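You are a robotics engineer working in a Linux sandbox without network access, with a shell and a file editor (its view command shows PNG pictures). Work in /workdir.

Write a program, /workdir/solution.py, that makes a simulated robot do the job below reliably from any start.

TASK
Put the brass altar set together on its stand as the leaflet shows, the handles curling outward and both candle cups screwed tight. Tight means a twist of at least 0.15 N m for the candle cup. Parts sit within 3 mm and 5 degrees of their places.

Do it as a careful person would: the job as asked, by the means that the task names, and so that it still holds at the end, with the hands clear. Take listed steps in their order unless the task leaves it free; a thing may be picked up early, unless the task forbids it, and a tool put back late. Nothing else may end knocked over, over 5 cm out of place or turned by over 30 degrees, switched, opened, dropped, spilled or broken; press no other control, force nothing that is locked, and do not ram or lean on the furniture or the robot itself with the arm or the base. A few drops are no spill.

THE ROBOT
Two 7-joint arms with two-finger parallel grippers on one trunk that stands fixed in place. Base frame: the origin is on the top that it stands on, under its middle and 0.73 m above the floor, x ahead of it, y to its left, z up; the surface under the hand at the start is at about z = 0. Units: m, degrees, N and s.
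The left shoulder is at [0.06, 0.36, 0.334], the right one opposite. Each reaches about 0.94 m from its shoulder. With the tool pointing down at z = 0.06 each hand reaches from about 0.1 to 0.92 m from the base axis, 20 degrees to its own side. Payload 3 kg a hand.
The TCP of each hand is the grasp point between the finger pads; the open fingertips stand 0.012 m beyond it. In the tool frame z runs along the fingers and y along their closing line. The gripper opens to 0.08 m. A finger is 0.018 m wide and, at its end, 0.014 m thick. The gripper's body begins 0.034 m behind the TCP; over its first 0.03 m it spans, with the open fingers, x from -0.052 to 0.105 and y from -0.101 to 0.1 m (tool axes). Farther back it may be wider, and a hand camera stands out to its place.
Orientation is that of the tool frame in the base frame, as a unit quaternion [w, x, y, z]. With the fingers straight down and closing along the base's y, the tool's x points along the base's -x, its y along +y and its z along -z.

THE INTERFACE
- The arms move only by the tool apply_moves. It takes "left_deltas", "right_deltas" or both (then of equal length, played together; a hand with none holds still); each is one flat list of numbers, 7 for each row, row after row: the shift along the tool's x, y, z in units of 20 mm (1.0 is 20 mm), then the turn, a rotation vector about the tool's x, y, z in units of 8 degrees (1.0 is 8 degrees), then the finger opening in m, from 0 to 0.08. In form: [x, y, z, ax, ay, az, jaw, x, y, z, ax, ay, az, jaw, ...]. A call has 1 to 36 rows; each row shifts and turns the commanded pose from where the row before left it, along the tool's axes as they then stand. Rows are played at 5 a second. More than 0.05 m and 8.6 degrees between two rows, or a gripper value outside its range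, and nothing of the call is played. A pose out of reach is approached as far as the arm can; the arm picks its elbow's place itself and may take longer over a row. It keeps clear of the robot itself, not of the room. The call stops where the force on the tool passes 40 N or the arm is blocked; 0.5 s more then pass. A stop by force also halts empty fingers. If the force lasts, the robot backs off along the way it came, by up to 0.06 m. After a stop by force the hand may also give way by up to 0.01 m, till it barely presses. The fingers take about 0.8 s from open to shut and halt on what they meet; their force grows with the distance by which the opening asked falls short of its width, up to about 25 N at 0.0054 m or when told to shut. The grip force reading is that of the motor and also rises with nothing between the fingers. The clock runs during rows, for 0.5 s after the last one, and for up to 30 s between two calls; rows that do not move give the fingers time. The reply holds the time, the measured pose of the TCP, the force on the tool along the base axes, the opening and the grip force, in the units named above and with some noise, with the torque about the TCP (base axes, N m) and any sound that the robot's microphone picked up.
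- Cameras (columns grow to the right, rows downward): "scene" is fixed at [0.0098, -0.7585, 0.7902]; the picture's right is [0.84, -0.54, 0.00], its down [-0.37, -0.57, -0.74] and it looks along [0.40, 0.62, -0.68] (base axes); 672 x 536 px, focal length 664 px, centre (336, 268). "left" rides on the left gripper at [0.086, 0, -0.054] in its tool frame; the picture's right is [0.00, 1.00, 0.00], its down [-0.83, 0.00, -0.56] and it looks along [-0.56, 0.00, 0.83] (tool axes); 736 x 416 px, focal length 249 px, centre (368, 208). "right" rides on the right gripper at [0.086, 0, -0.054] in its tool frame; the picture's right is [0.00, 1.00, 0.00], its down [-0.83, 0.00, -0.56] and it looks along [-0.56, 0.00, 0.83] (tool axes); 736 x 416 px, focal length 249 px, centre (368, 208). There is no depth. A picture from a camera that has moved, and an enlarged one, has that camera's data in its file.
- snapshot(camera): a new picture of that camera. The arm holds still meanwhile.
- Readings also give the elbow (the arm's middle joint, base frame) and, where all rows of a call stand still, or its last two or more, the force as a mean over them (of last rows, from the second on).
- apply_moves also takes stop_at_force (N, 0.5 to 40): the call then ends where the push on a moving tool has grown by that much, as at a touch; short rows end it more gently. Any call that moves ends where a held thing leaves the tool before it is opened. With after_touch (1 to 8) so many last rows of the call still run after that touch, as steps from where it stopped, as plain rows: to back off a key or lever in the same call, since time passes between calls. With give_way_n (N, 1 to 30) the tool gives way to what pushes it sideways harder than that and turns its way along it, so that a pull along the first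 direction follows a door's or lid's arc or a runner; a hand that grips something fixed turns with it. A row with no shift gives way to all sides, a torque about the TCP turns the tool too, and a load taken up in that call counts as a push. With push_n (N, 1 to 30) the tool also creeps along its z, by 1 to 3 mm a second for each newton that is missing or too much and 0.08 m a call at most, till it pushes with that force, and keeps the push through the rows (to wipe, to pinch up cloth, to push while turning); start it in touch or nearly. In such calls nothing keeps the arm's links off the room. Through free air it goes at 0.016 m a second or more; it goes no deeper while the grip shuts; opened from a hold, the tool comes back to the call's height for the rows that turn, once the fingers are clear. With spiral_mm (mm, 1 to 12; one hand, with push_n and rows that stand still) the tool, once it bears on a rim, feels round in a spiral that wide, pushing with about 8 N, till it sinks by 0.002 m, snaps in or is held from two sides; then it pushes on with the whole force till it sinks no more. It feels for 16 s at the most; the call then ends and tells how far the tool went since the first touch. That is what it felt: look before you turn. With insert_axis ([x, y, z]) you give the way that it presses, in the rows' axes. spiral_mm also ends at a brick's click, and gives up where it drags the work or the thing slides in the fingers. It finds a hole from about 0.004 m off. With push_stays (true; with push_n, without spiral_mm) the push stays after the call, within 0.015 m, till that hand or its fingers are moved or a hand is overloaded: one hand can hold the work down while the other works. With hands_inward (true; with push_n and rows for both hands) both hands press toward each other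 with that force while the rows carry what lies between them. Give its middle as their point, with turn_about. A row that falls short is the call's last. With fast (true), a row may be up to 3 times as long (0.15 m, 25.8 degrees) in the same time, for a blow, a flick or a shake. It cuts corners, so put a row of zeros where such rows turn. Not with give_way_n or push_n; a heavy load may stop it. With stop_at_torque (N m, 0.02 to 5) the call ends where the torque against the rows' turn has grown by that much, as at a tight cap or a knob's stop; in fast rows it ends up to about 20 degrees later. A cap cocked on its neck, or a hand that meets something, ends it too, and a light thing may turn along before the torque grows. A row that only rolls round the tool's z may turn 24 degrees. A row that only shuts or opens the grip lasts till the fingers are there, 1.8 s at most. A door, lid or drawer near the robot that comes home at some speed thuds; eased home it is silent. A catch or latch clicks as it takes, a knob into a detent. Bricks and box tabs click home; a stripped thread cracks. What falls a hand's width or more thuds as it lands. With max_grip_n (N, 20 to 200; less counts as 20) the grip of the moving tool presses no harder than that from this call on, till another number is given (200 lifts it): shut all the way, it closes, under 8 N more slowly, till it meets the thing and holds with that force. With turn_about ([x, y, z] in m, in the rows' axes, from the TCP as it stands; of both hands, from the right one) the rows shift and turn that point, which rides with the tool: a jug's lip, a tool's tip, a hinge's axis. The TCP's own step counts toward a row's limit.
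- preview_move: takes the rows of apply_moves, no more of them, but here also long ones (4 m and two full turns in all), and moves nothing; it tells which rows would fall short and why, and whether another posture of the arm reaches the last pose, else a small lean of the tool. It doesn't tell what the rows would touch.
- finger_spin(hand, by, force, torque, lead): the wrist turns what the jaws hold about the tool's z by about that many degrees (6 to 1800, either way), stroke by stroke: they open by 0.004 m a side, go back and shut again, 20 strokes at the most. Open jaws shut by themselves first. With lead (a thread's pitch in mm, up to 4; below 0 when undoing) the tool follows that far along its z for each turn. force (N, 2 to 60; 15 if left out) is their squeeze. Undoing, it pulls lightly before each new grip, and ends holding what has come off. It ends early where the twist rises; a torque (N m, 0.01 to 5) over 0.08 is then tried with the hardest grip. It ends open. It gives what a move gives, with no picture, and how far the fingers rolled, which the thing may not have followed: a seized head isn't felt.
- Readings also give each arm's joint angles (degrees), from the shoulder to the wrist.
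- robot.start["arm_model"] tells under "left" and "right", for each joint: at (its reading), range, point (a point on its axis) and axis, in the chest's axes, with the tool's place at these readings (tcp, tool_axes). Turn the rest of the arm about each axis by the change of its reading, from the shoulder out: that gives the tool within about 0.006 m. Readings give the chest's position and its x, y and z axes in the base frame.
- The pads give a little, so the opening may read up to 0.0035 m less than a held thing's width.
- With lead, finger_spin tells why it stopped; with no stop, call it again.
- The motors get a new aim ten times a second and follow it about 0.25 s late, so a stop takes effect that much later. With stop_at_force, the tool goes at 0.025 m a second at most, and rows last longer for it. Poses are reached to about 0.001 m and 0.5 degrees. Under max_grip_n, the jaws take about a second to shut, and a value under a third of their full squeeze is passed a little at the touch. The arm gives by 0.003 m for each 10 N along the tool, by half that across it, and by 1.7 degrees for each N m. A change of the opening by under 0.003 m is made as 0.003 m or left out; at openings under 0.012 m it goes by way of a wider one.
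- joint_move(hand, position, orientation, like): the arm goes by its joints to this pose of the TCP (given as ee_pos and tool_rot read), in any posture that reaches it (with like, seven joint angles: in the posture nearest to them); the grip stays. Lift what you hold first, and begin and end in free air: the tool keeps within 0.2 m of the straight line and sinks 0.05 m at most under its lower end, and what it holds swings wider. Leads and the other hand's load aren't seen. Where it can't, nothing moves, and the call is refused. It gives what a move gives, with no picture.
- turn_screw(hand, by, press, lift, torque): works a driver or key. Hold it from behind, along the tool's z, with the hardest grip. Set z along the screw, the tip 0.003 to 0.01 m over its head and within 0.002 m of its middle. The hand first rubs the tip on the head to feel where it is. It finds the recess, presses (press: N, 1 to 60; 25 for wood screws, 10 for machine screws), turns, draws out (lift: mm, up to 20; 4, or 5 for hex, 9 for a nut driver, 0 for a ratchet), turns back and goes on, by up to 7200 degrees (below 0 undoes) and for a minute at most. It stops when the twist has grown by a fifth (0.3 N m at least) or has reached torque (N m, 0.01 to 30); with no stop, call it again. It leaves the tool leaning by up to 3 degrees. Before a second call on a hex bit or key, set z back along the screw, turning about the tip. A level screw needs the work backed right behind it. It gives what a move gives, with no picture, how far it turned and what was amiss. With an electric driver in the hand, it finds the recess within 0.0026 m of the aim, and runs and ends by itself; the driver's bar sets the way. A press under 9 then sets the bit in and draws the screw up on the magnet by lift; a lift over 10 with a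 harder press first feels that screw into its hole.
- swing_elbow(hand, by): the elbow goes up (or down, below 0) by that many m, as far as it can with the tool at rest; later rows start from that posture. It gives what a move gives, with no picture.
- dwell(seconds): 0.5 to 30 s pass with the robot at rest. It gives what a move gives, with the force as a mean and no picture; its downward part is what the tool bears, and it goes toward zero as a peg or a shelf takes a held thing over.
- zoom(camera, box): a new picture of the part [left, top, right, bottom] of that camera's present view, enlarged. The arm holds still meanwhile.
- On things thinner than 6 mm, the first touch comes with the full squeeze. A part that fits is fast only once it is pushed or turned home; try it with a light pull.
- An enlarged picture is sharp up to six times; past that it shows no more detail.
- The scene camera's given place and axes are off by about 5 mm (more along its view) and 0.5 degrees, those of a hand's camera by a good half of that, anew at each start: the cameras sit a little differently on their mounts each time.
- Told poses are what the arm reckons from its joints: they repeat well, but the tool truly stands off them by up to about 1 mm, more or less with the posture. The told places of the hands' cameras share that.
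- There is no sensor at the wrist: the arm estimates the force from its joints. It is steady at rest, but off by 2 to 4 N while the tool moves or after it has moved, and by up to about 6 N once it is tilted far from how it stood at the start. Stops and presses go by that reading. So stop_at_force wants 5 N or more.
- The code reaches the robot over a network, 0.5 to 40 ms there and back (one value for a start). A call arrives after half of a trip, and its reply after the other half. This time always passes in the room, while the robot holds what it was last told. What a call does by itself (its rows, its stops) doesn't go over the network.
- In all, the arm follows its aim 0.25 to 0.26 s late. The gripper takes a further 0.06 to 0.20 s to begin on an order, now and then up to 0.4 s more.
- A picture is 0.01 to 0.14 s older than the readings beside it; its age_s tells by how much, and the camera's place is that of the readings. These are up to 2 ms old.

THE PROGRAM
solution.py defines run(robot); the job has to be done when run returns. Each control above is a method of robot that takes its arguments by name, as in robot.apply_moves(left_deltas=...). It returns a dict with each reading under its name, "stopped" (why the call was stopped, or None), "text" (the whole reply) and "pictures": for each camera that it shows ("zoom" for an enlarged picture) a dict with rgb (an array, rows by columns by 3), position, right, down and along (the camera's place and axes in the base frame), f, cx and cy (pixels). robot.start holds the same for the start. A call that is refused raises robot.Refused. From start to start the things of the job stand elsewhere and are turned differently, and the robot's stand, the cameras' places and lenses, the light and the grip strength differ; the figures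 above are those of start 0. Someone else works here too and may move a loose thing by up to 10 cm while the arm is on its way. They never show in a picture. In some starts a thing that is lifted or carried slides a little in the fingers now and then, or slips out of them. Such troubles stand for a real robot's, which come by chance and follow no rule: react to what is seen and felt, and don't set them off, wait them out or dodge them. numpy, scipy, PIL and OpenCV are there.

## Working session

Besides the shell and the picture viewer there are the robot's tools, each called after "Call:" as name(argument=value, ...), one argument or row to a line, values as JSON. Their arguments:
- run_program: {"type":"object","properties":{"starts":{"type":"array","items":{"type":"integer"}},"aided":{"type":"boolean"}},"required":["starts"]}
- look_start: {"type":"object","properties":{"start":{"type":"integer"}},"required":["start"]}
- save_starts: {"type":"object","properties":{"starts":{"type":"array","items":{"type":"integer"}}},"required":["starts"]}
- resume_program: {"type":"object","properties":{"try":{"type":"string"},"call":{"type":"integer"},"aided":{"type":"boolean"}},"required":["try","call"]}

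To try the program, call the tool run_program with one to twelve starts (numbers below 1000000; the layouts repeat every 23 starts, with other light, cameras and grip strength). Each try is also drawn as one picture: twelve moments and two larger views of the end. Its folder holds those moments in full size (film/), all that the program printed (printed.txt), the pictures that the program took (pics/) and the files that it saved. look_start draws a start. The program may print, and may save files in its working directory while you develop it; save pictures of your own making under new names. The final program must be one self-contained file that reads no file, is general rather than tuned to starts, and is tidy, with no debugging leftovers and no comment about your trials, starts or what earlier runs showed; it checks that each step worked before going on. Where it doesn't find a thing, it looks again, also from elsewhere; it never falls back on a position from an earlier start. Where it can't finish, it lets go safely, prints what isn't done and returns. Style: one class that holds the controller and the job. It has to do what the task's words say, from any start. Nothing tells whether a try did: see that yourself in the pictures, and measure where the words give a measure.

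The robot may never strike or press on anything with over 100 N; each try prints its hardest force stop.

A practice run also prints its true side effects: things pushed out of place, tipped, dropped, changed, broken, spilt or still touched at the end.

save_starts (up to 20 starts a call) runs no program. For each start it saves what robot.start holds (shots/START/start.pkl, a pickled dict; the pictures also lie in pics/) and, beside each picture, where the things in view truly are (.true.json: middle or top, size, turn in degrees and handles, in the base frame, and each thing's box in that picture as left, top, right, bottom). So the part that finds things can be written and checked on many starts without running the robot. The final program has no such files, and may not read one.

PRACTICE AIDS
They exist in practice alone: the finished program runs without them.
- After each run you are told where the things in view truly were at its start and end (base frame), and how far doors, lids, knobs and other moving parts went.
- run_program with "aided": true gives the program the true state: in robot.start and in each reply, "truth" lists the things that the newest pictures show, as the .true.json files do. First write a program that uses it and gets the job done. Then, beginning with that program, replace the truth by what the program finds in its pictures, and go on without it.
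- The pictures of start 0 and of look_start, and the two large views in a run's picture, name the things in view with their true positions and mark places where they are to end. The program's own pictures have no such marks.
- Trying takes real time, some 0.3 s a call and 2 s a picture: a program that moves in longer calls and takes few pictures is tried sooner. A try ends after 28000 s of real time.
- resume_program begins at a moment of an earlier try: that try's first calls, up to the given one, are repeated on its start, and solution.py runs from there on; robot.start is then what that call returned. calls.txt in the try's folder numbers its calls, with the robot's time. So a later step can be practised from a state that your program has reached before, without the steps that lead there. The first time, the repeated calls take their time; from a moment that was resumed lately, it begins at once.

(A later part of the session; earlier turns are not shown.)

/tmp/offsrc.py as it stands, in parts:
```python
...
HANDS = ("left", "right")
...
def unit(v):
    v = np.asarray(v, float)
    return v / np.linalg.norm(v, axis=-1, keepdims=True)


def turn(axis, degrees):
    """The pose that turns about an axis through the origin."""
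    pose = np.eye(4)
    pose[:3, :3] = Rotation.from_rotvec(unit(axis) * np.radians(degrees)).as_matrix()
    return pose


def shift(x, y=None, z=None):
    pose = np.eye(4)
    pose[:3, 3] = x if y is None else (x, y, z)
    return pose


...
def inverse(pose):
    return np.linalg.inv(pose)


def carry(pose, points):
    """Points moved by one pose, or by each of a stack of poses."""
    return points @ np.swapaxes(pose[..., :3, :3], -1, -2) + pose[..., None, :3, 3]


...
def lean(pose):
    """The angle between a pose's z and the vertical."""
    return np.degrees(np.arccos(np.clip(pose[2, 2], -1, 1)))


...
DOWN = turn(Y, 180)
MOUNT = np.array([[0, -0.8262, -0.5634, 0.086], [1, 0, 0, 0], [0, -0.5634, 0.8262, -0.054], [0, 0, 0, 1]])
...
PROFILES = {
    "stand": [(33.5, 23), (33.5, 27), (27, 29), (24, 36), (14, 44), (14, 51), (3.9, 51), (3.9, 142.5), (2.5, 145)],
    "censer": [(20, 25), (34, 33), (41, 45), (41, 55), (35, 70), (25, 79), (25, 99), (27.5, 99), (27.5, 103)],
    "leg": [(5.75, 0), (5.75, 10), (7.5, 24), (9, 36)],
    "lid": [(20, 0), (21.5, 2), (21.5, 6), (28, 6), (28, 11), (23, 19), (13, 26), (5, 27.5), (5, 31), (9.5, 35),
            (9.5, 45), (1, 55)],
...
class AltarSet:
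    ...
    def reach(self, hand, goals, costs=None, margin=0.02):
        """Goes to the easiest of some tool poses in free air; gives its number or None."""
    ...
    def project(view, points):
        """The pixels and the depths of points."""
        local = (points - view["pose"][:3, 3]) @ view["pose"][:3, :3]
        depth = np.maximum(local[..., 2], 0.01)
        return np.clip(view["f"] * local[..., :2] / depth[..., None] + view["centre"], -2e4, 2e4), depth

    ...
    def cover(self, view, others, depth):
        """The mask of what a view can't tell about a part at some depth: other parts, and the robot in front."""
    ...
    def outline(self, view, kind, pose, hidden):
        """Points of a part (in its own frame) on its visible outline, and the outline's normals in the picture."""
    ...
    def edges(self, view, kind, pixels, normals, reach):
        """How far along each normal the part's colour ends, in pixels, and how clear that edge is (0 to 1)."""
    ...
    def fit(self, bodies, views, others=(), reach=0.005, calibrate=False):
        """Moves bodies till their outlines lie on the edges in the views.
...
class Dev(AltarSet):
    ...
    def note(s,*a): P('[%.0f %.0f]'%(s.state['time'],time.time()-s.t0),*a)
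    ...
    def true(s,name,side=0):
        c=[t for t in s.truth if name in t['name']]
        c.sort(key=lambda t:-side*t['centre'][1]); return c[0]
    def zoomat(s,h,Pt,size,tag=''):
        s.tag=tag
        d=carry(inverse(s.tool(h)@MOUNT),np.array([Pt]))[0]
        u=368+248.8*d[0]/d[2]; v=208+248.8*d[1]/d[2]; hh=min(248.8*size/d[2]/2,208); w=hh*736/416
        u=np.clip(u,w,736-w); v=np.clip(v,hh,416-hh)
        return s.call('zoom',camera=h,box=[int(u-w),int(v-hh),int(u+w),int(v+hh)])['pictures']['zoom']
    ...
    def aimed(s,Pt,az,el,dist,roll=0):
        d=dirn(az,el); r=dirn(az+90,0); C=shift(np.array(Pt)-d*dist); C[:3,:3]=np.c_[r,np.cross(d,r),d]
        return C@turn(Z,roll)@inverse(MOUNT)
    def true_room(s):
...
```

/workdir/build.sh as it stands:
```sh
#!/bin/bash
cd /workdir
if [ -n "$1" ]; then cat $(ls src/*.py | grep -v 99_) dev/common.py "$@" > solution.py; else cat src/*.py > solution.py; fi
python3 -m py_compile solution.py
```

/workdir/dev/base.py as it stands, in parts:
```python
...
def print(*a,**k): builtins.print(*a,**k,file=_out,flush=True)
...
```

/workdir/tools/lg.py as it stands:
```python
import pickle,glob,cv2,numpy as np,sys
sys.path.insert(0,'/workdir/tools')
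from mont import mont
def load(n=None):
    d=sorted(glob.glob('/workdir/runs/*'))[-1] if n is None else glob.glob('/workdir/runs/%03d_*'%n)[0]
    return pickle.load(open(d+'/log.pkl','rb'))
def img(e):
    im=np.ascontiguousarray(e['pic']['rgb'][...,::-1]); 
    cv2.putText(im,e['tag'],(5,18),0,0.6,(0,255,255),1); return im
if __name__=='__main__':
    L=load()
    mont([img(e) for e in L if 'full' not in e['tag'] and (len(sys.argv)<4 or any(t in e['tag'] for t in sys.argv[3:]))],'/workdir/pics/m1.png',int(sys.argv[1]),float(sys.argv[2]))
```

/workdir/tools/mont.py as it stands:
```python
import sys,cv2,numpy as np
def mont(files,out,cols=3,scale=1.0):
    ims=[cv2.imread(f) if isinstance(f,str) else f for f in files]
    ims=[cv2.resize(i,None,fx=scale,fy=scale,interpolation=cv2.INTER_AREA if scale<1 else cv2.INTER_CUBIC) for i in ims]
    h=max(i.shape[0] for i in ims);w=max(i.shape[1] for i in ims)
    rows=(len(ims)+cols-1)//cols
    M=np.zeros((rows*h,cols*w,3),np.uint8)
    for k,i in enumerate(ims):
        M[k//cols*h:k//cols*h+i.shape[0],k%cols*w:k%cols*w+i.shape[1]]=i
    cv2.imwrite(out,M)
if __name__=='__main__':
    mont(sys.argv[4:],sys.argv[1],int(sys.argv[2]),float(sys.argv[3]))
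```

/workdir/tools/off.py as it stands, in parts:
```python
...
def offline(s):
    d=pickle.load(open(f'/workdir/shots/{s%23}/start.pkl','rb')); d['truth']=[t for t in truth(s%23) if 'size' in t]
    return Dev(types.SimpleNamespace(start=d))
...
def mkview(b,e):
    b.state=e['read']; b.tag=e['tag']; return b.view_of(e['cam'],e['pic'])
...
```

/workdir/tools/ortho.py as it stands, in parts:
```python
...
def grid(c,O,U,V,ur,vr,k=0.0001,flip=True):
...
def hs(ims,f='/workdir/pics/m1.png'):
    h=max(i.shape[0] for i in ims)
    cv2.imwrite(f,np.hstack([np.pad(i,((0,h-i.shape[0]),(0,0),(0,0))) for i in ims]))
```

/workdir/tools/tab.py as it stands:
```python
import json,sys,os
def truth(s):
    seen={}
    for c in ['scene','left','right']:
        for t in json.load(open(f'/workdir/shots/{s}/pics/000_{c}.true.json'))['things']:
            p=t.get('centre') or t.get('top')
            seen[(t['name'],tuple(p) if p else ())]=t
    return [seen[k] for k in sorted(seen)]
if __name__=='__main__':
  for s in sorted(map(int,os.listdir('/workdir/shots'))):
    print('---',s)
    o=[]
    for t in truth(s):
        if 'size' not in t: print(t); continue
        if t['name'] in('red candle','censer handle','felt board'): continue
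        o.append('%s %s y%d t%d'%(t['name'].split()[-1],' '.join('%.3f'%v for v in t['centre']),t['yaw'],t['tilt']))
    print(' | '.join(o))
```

View /workdir/pics/m1.png

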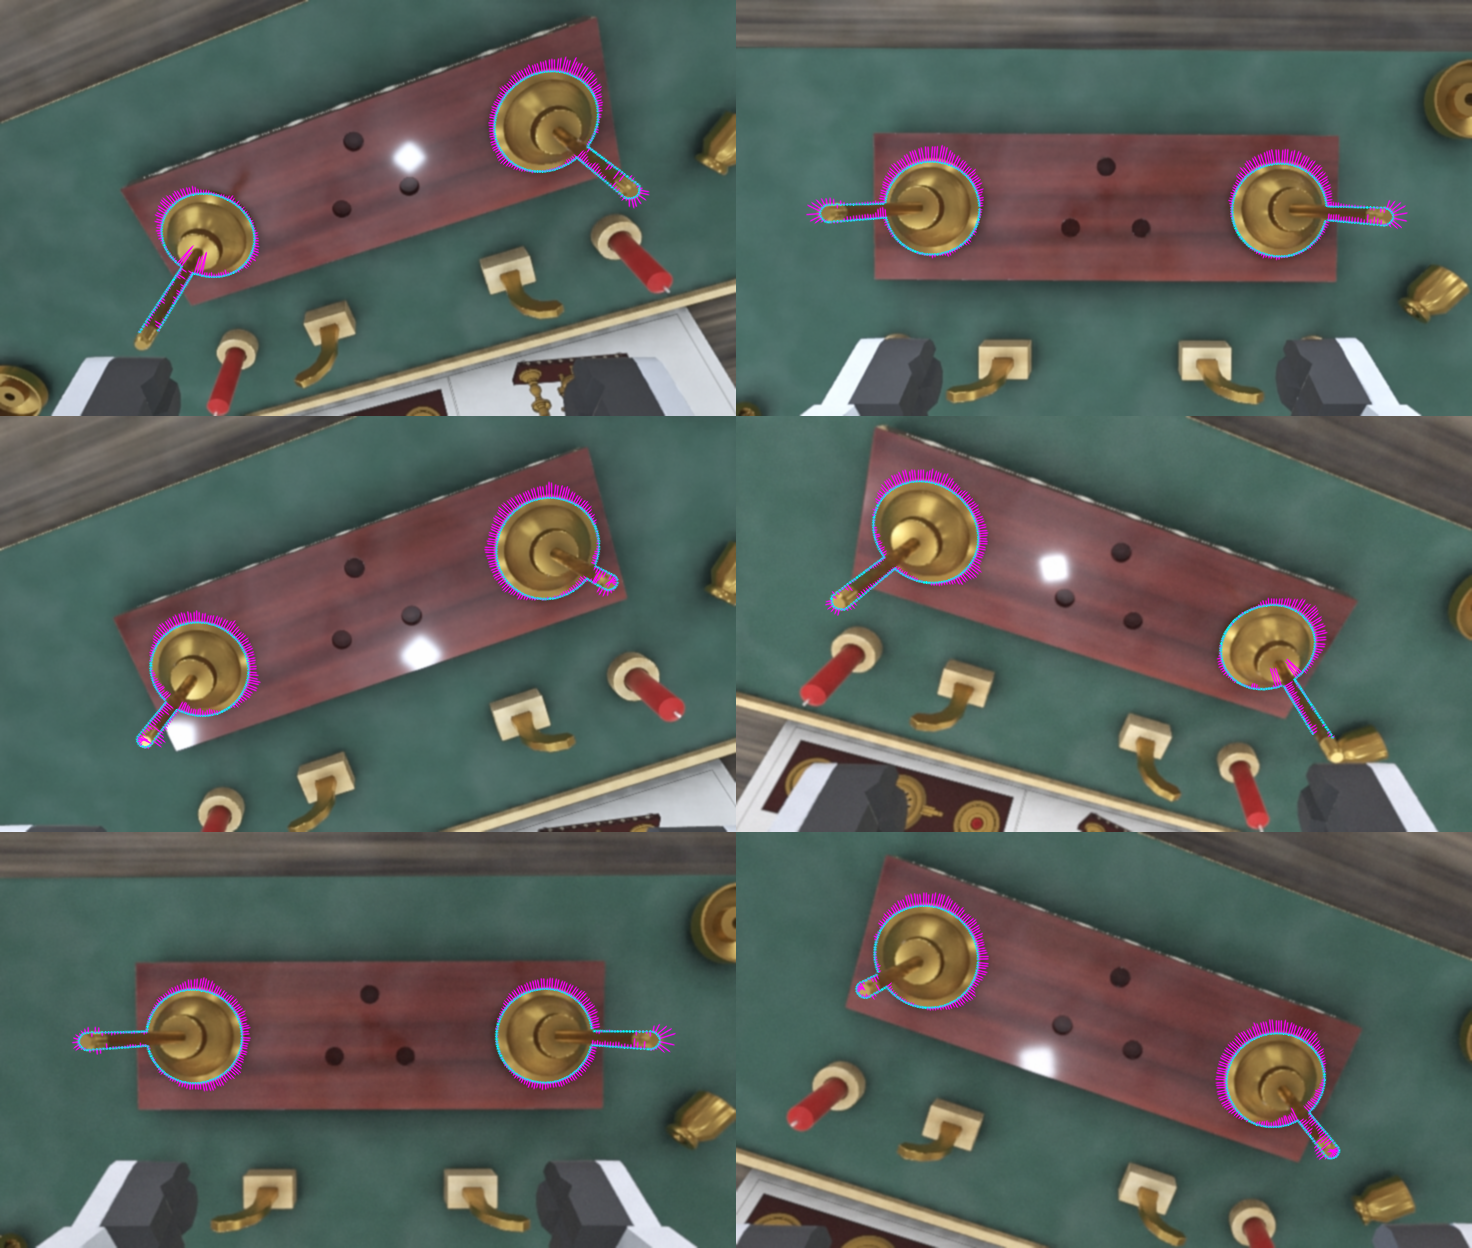

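```bash
cd /workdir && cat > dev/e10.py <<'EOF'
def job(b):
    b.true_room()
    park=lambda h:b.reach(h,[shift(.40,.42*(1 if h=='left' else -1),.38)@DOWN])
    def see(h,Pt,azs,el,dist,size,tag):
        G=[];C=[]
        for k,az in enumerate(azs):
            for roll in (0,180,90,-90):
                for d in (dist,dist*1.25):
                    for off in (0,15):
                        T=b.aimed(Pt,az,el,d,roll)@MOUNT@turn(X,-off)@inverse(MOUNT); G.append(T); C.append(.4*k+off/40+(d>dist)*.3)
        i=b.reach(h,G,C,margin=0.012)
        if i is None: b.note('no view',tag,el); return
        b.zoomat(h,Pt,size,tag)
    st=np.array(b.true('rosewood')['centre'])*[1,1,0]
    for h,s in (('left',1),('right',-1)):
        o=HANDS[h=='left']; park(o)
        for az,el in ((0,85),(180,55),(0,55),(90,55),(-90,55),(135,60),(-135,60),(45,60)):
            see(h,st+[0,0,.06],[az,az+15,az-15],el,.26,.24,'stand')
        for az,el in ((-s*90,12),(-s*130,20),(-s*60,35),(180,40),(0,80)):
            see(h,st+[0,s*.125,.095],[az,az+20,az-20],el,.2,.15,'stand')
        for name,size in (('brass censer',.14),('censer lid',.08),('stem',.09),('pan',.075),('cup',.055),('handle',.095),('red candle',.1)):
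            t=b.true(name,s); c=np.array(t['centre'])
            if (c[1]-st[1])*s<0: continue
            for azs,el in (((-s*90,-s*120,-s*60,180,0),10),((180,-s*150,s*150,0),18),((s*90,s*60,s*120,0),32),((0,30,-30,180),50),((-s*90,180,0),65),((0,90,180,270),88)):
                see(h,c,azs,el,.17,size,name.split()[-1])
        park(h)
EOF
./build.sh dev/e10.py
```

```text
(no output)
```

Call:
run_program(
  starts=[2],
  aided=true,
)

```text
start 2: the program ran to its end; ended at 415 s after 330 calls; force stops 0; side effects: none; picture: runs/010_start2/film.png
truly, at the start (base frame, m): brass censer middle [0.47, 0.395, 0.064], turned -90.0 degrees; censer handle middle [0.45, 0.077, 0.049], turned 90.0 degrees; censer handle middle [0.45, -0.087, 0.049], turned -90.0 degrees; censer lid middle [0.324, -0.409, 0.04], turned 94.0 degrees; candlestick stem middle [0.297, 0.39, 0.045], turned 129.0 degrees; drip pan middle [0.25, 0.284, 0.021], turned 105.0 degrees; red candle middle [0.45, 0.155, 0.05], turned -90.0 degrees; candlestick stem middle [0.483, -0.232, 0.045], turned -15.0 degrees; drip pan middle [0.407, -0.402, 0.021], turned 98.0 degrees; red candle middle [0.45, -0.165, 0.05], turned -90.0 degrees; candle cup middle [0.387, 0.412, 0.026], turned -170.0 degrees; candle cup middle [0.39, -0.254, 0.026], turned 43.0 degrees; altar set leaflet middle [0.64, -0.005, 0.133], turned -90.0 degrees; felt board middle [0.375, -0.005, 0.014], turned -90.0 degrees; rosewood stand middle [0.335, -0.005, 0.085], turned -90.0 degrees
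truly, at the end (base frame, m): brass censer middle [0.47, 0.395, 0.064], turned -90.0 degrees; censer handle middle [0.45, 0.077, 0.049], turned 90.0 degrees; censer handle middle [0.45, -0.087, 0.049], turned -90.0 degrees; censer lid middle [0.324, -0.409, 0.04], turned 94.0 degrees; candlestick stem middle [0.297, 0.39, 0.045], turned 129.0 degrees; drip pan middle [0.25, 0.284, 0.021], turned 105.0 degrees; red candle middle [0.45, 0.155, 0.05], turned -90.0 degrees; candlestick stem middle [0.483, -0.232, 0.045], turned -15.0 degrees; drip pan middle [0.407, -0.402, 0.021], turned 98.0 degrees; red candle middle [0.45, -0.165, 0.05], turned -90.0 degrees; candle cup middle [0.387, 0.412, 0.026], turned -170.0 degrees; candle cup middle [0.39, -0.254, 0.026], turned 43.0 degrees
```

```bash
cd /workdir; cat runs/010*/out.txt; python3 tools/lg.py 10 0.25; python3 -c "
import sys; sys.path.insert(0,'tools')
from lg import *
L=load(10); print(len(L))
mont([img(e)[:,160:576] for e in L],'pics/m1.png',12,0.37)"
```

```text
[82 66] no view stem 10
[142 115] no view cup 10
[142 115] no view cup 18
[171 138] no view handle 18
[197 162] no view candle 18
[237 196] travel refused: it found no way there; nothing moved
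[294 247] no view stem 18
[365 306] no view handle 18
[392 329] no view candle 18
90
```

View /workdir/pics/m1.png

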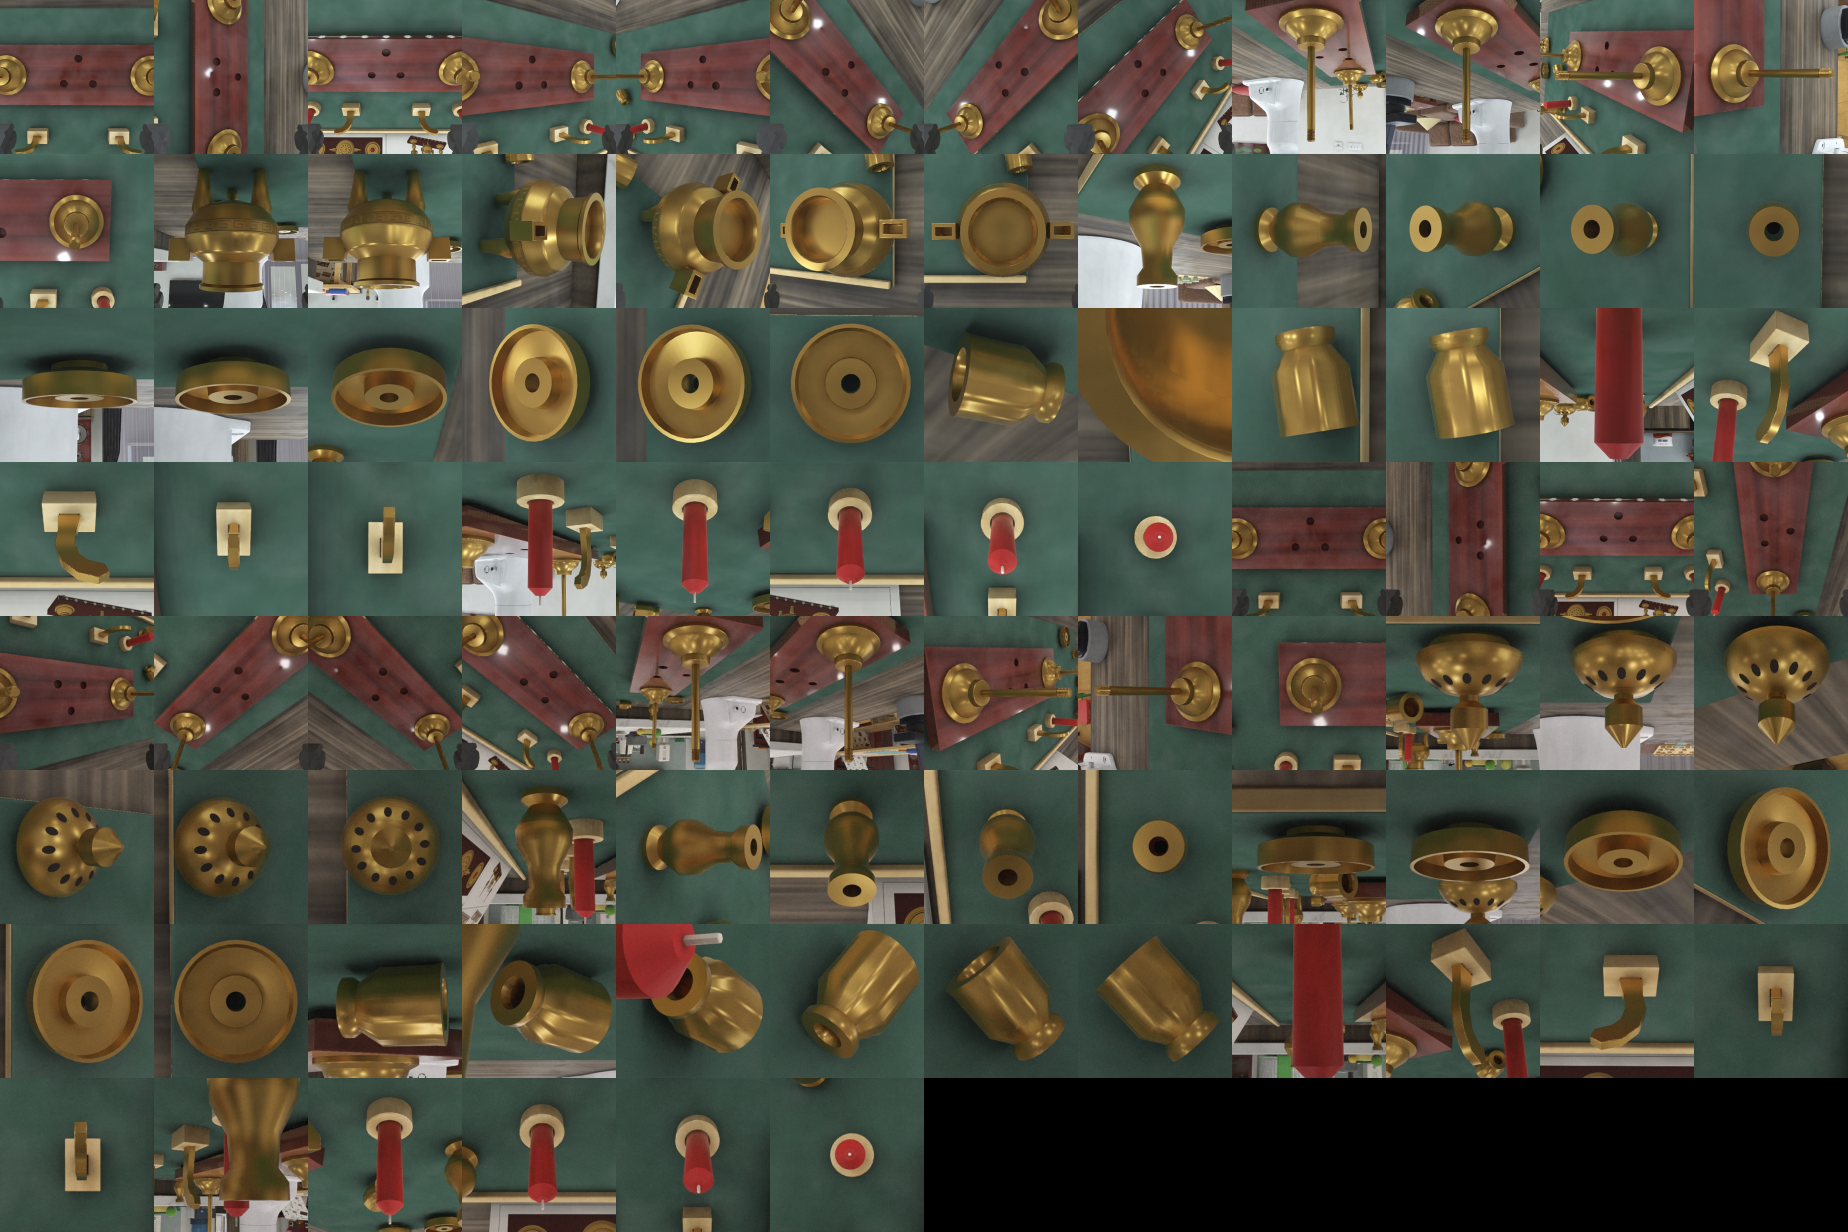

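```bash
cd /workdir && cat > tools/refine.py <<'EOF'
exec(open('/workdir/tools/off.py').read())
import matplotlib; matplotlib.use('Agg'); import matplotlib.pyplot as plt
def tpose(t):
    k=kindof(t); c=np.array(t['centre'])
    H=dict(censer=.103,lid=.055,stem=.066,pan=.018,cup=.036,candle=.075,handle=.07,stand=.146)[k]
    if k=='stand': return shift(c[0],c[1],.012)
    if k=='censer': R=turn(Z,t['yaw']+90)
    elif k=='handle': return shift(c)@turn(Z,t['yaw']-90)@shift(0,-.007,-.035)
    else: R=turn(Z,t['yaw'])@turn(Y,t['tilt'])
    return shift(c)@R@shift(0,0,-H/2)
def kindof(t): return {'stand':'stand','censer':'censer','lid':'lid','stem':'stem','pan':'pan','cup':'cup','candle':'candle','handle':'handle'}.get(t['name'].split()[-1])
def calib(b,L,tag='stand',verbose=True):
    out={}
    for hand in HANDS:
        E=[e for e in L if e['tag']==tag and e['cam']==hand]
        st=dict(kind='stand',pose=tpose(b.true('rosewood')),doubt=[.01,.01,.01,.02,.02,.05])
        for it in range(2):
            V=[mkview(b,e) for e in E]
            m=b.fit([st],V,reach=.008 if it==0 else .002,calibrate=True); b.mount[hand]=b.mount[hand]@m
        d=inverse(MOUNT)@b.mount[hand]
        bias=np.mean([v['tool'][:3,3]-e['read'][hand+'_ee_pos'] for v,e in zip(V,E)],0)
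        if verbose: print(hand,st['pose'][:3,3]*1000,Rotation.from_matrix(st['pose'][:3,:3]).as_rotvec(degrees=True).round(2),'%.2f'%st['match'],'mount',(d[:3,3]*1000).round(2),Rotation.from_matrix(d[:3,:3]).as_rotvec(degrees=True).round(2),'bias',bias*1000,'viewoff',(b.last_total[6:-6].std()*1000).round(2))
        out[hand]=(st,b.last_views)
    return out
def scatter(b,body,views,others=()):
    R=[]
    for v in views:
        hid=b.cover(v,others,b.project(v,body['pose'][:3,3])[1])
        p,n=b.outline(v,body['kind'],body['pose'],hid)
        if len(p)<3: continue
        uv,d=b.project(v,carry(body['pose'],p))
        o,c=b.edges(v,body['kind'],uv,n,8)
        slope=(n*(uv-v['centre'])).sum(1)/v['f']; N=unit(np.c_[n,-slope])@v['pose'][:3,:3].T@body['pose'][:3,:3]
        e=o*d/v['f']
        R.append(np.c_[p,N,e][c>.5])
    return np.concatenate(R)
EOF
cat > /tmp/t2.py <<'EOF'
exec(open('/workdir/tools/refine.py').read())
b=offline(2); L=load(10)
C=calib(b,L)
things=[dict(kind=kindof(t),pose=tpose(t)) for t in b.truth if kindof(t)]
fig,ax=plt.subplots(1,6,figsize=(20,11),width_ratios=[1,1.2,1,.7,1,.8])
def plot(a,S,kind):
    p=S[:,:3]+S[:,3:6]*S[:,6:]
    if kind=='stand': p[:,1]=abs(p[:,1])-.125
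    a.plot(np.hypot(p[:,0],p[:,1])*1000,p[:,2]*1000,'.',ms=1.5)
    a.plot(*np.array(PROFILES[kind]).T,'k-',lw=.6); a.set_aspect('equal'); a.minorticks_on(); a.grid(which='both',lw=.3)
for h in HANDS: plot(ax[0],scatter(b,*C[h]),'stand')
for a,kind in zip(ax[1:],('censer','lid','stem','pan','cup')):
    for th in things:
        if th['kind']!=kind: continue
        h='left' if th['pose'][1,3]>0 else 'right'
        V=[mkview(b,e) for e in L if e['tag']==kind and e['cam']==h][::-1]
        oth=[o for o in things if o is not th]
        best=None
        for yaw in (range(0,360,45) if kind=='cup' else [0]):
            c=carry(th['pose'],np.array([[0,0,.018]]))[0]
            body=dict(kind=kind,pose=shift(c)@turn(Z,yaw)@shift(-c)@th['pose'],doubt=[.005]*3+[.1,.1,.5])
            b.fit([body],V,oth,reach=.006)
            if best is None or body['match']>best['match']: best=body
        body=best; b.fit([body],V,oth,reach=.002); th['pose']=body['pose']
        print(kind,h,body['pose'][:3,3]*1000-C[h][0]['pose'][:3,3]*1000+[335,-5,12],'lean %.2f'%lean(body['pose']),'%.2f'%body['match'],body['count'],(b.last_total[6:-6].std()*1000).round(2))
        plot(a,scatter(b,body,b.last_views,oth),kind)
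plt.tight_layout(); plt.savefig('/workdir/pics/m1.png',dpi=95)
EOF
python3 /tmp/t2.py
```

```text
Traceback (most recent call last):
  File "/tmp/t2.py", line 1, in <module>
    exec(open('/workdir/tools/refine.py').read())
    ~~~~^^^^^^^^^^^^^^^^^^^^^^^^^^^^^^^^^^^^^^^^^
  File "<string>", line 2, in <module>
ModuleNotFoundError: No module named 'matplotlib'
```

```bash
cd /workdir && sed -i '/import matplotlib/d' tools/refine.py && cat >> tools/refine.py <<'EOF'
class Plot:
    def __init__(s,r0,r1,z0,z1,k):
        s.a=(r0,z1,k); s.im=np.full((int((z1-z0)*k),int((r1-r0)*k),3),255,np.uint8); s.n=0
        for r in range(r0,r1):
            x=s.xy(r,0)[0]; cv2.line(s.im,(x,0),(x,9999),(200,200,200) if r%5 else (130,130,130),1)
            if r%5==0: cv2.putText(s.im,str(r),(x+1,10),0,.35,(0,0,0),1)
        for z in range(z0,z1):
            y=s.xy(0,z)[1]; cv2.line(s.im,(0,y),(9999,y),(200,200,200) if z%5 else (130,130,130),1)
            if z%5==0: cv2.putText(s.im,str(z),(1,y-1),0,.35,(0,0,0),1)
    def xy(s,r,z): return int(round((r-s.a[0])*s.a[2])),int(round((s.a[1]-z)*s.a[2]))
    def dots(s,R,Zs):
        col=[(255,0,0),(0,0,255)][s.n%2]; s.n+=1
        for r,z in zip(R,Zs): cv2.circle(s.im,s.xy(r,z),1,col,-1)
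    def line(s,P_): cv2.polylines(s.im,[np.array([s.xy(*p) for p in P_])],False,(0,150,0),1,cv2.LINE_AA)
from ortho import hs
EOF
python3 - <<'EOF'
s=open('/tmp/t2.py').read()
s=s.replace("fig,ax=plt.subplots(1,6,figsize=(20,11),width_ratios=[1,1.2,1,.7,1,.8])","ax=[Plot(0,37,20,149,9),Plot(18,45,20,106,13),Plot(0,31,-2,58,14),Plot(6,20,-2,69,16),Plot(10,31,-2,21,14),Plot(5,17,-2,39,20)]")
s=s.replace("a.plot(np.hypot(p[:,0],p[:,1])*1000,p[:,2]*1000,'.',ms=1.5)","a.dots(np.hypot(p[:,0],p[:,1])*1000,p[:,2]*1000)")
s=s.replace("a.plot(*np.array(PROFILES[kind]).T,'k-',lw=.6); a.set_aspect('equal'); a.minorticks_on(); a.grid(which='both',lw=.3)","a.line(PROFILES[kind])")
s=s.replace("plt.tight_layout(); plt.savefig('/workdir/pics/m1.png',dpi=95)","hs([a.im for a in ax])")
open('/tmp/t2.py','w').write(s)
EOF
python3 /tmp/t2.py
```

```text
left [335.2233  -3.8861  15.1216] [0.13 0.23 0.13] 0.65 mount [-1.37  2.   -7.95] [-0.36  0.06 -0.41] bias [-1.2006  0.7378  0.3863] viewoff 0.21
right [335.7101  -6.3989  15.3586] [-0.31  0.06  0.2 ] 0.59 mount [-1.69  1.92 -3.9 ] [ 0.29 -0.16 -0.36] bias [ 0.757  -1.3025  0.6608] viewoff 0.28
censer left [471.5979 395.5503  12.8582] lean 1.04 0.32 2841 0.1
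lid right [ 323.9807 -409.0738   11.3035] lean 1.00 0.64 1439 0.2
stem left [296.8655 389.5844   9.0556] lean 0.76 0.55 1125 0.23
stem right [ 482.0571 -232.0385   12.2219] lean 0.76 0.72 1059 0.13
pan left [249.2892 283.2029  10.9942] lean 0.92 0.63 1277 0.16
pan right [ 406.5979 -401.9938   11.5161] lean 0.78 0.55 1200 0.15
cup left [368.1455 408.7709  24.688 ] lean 91.77 0.59 482 0.09
cup right [ 404.3169 -241.7047   24.9881] lean 87.64 0.55 884 0.09
```

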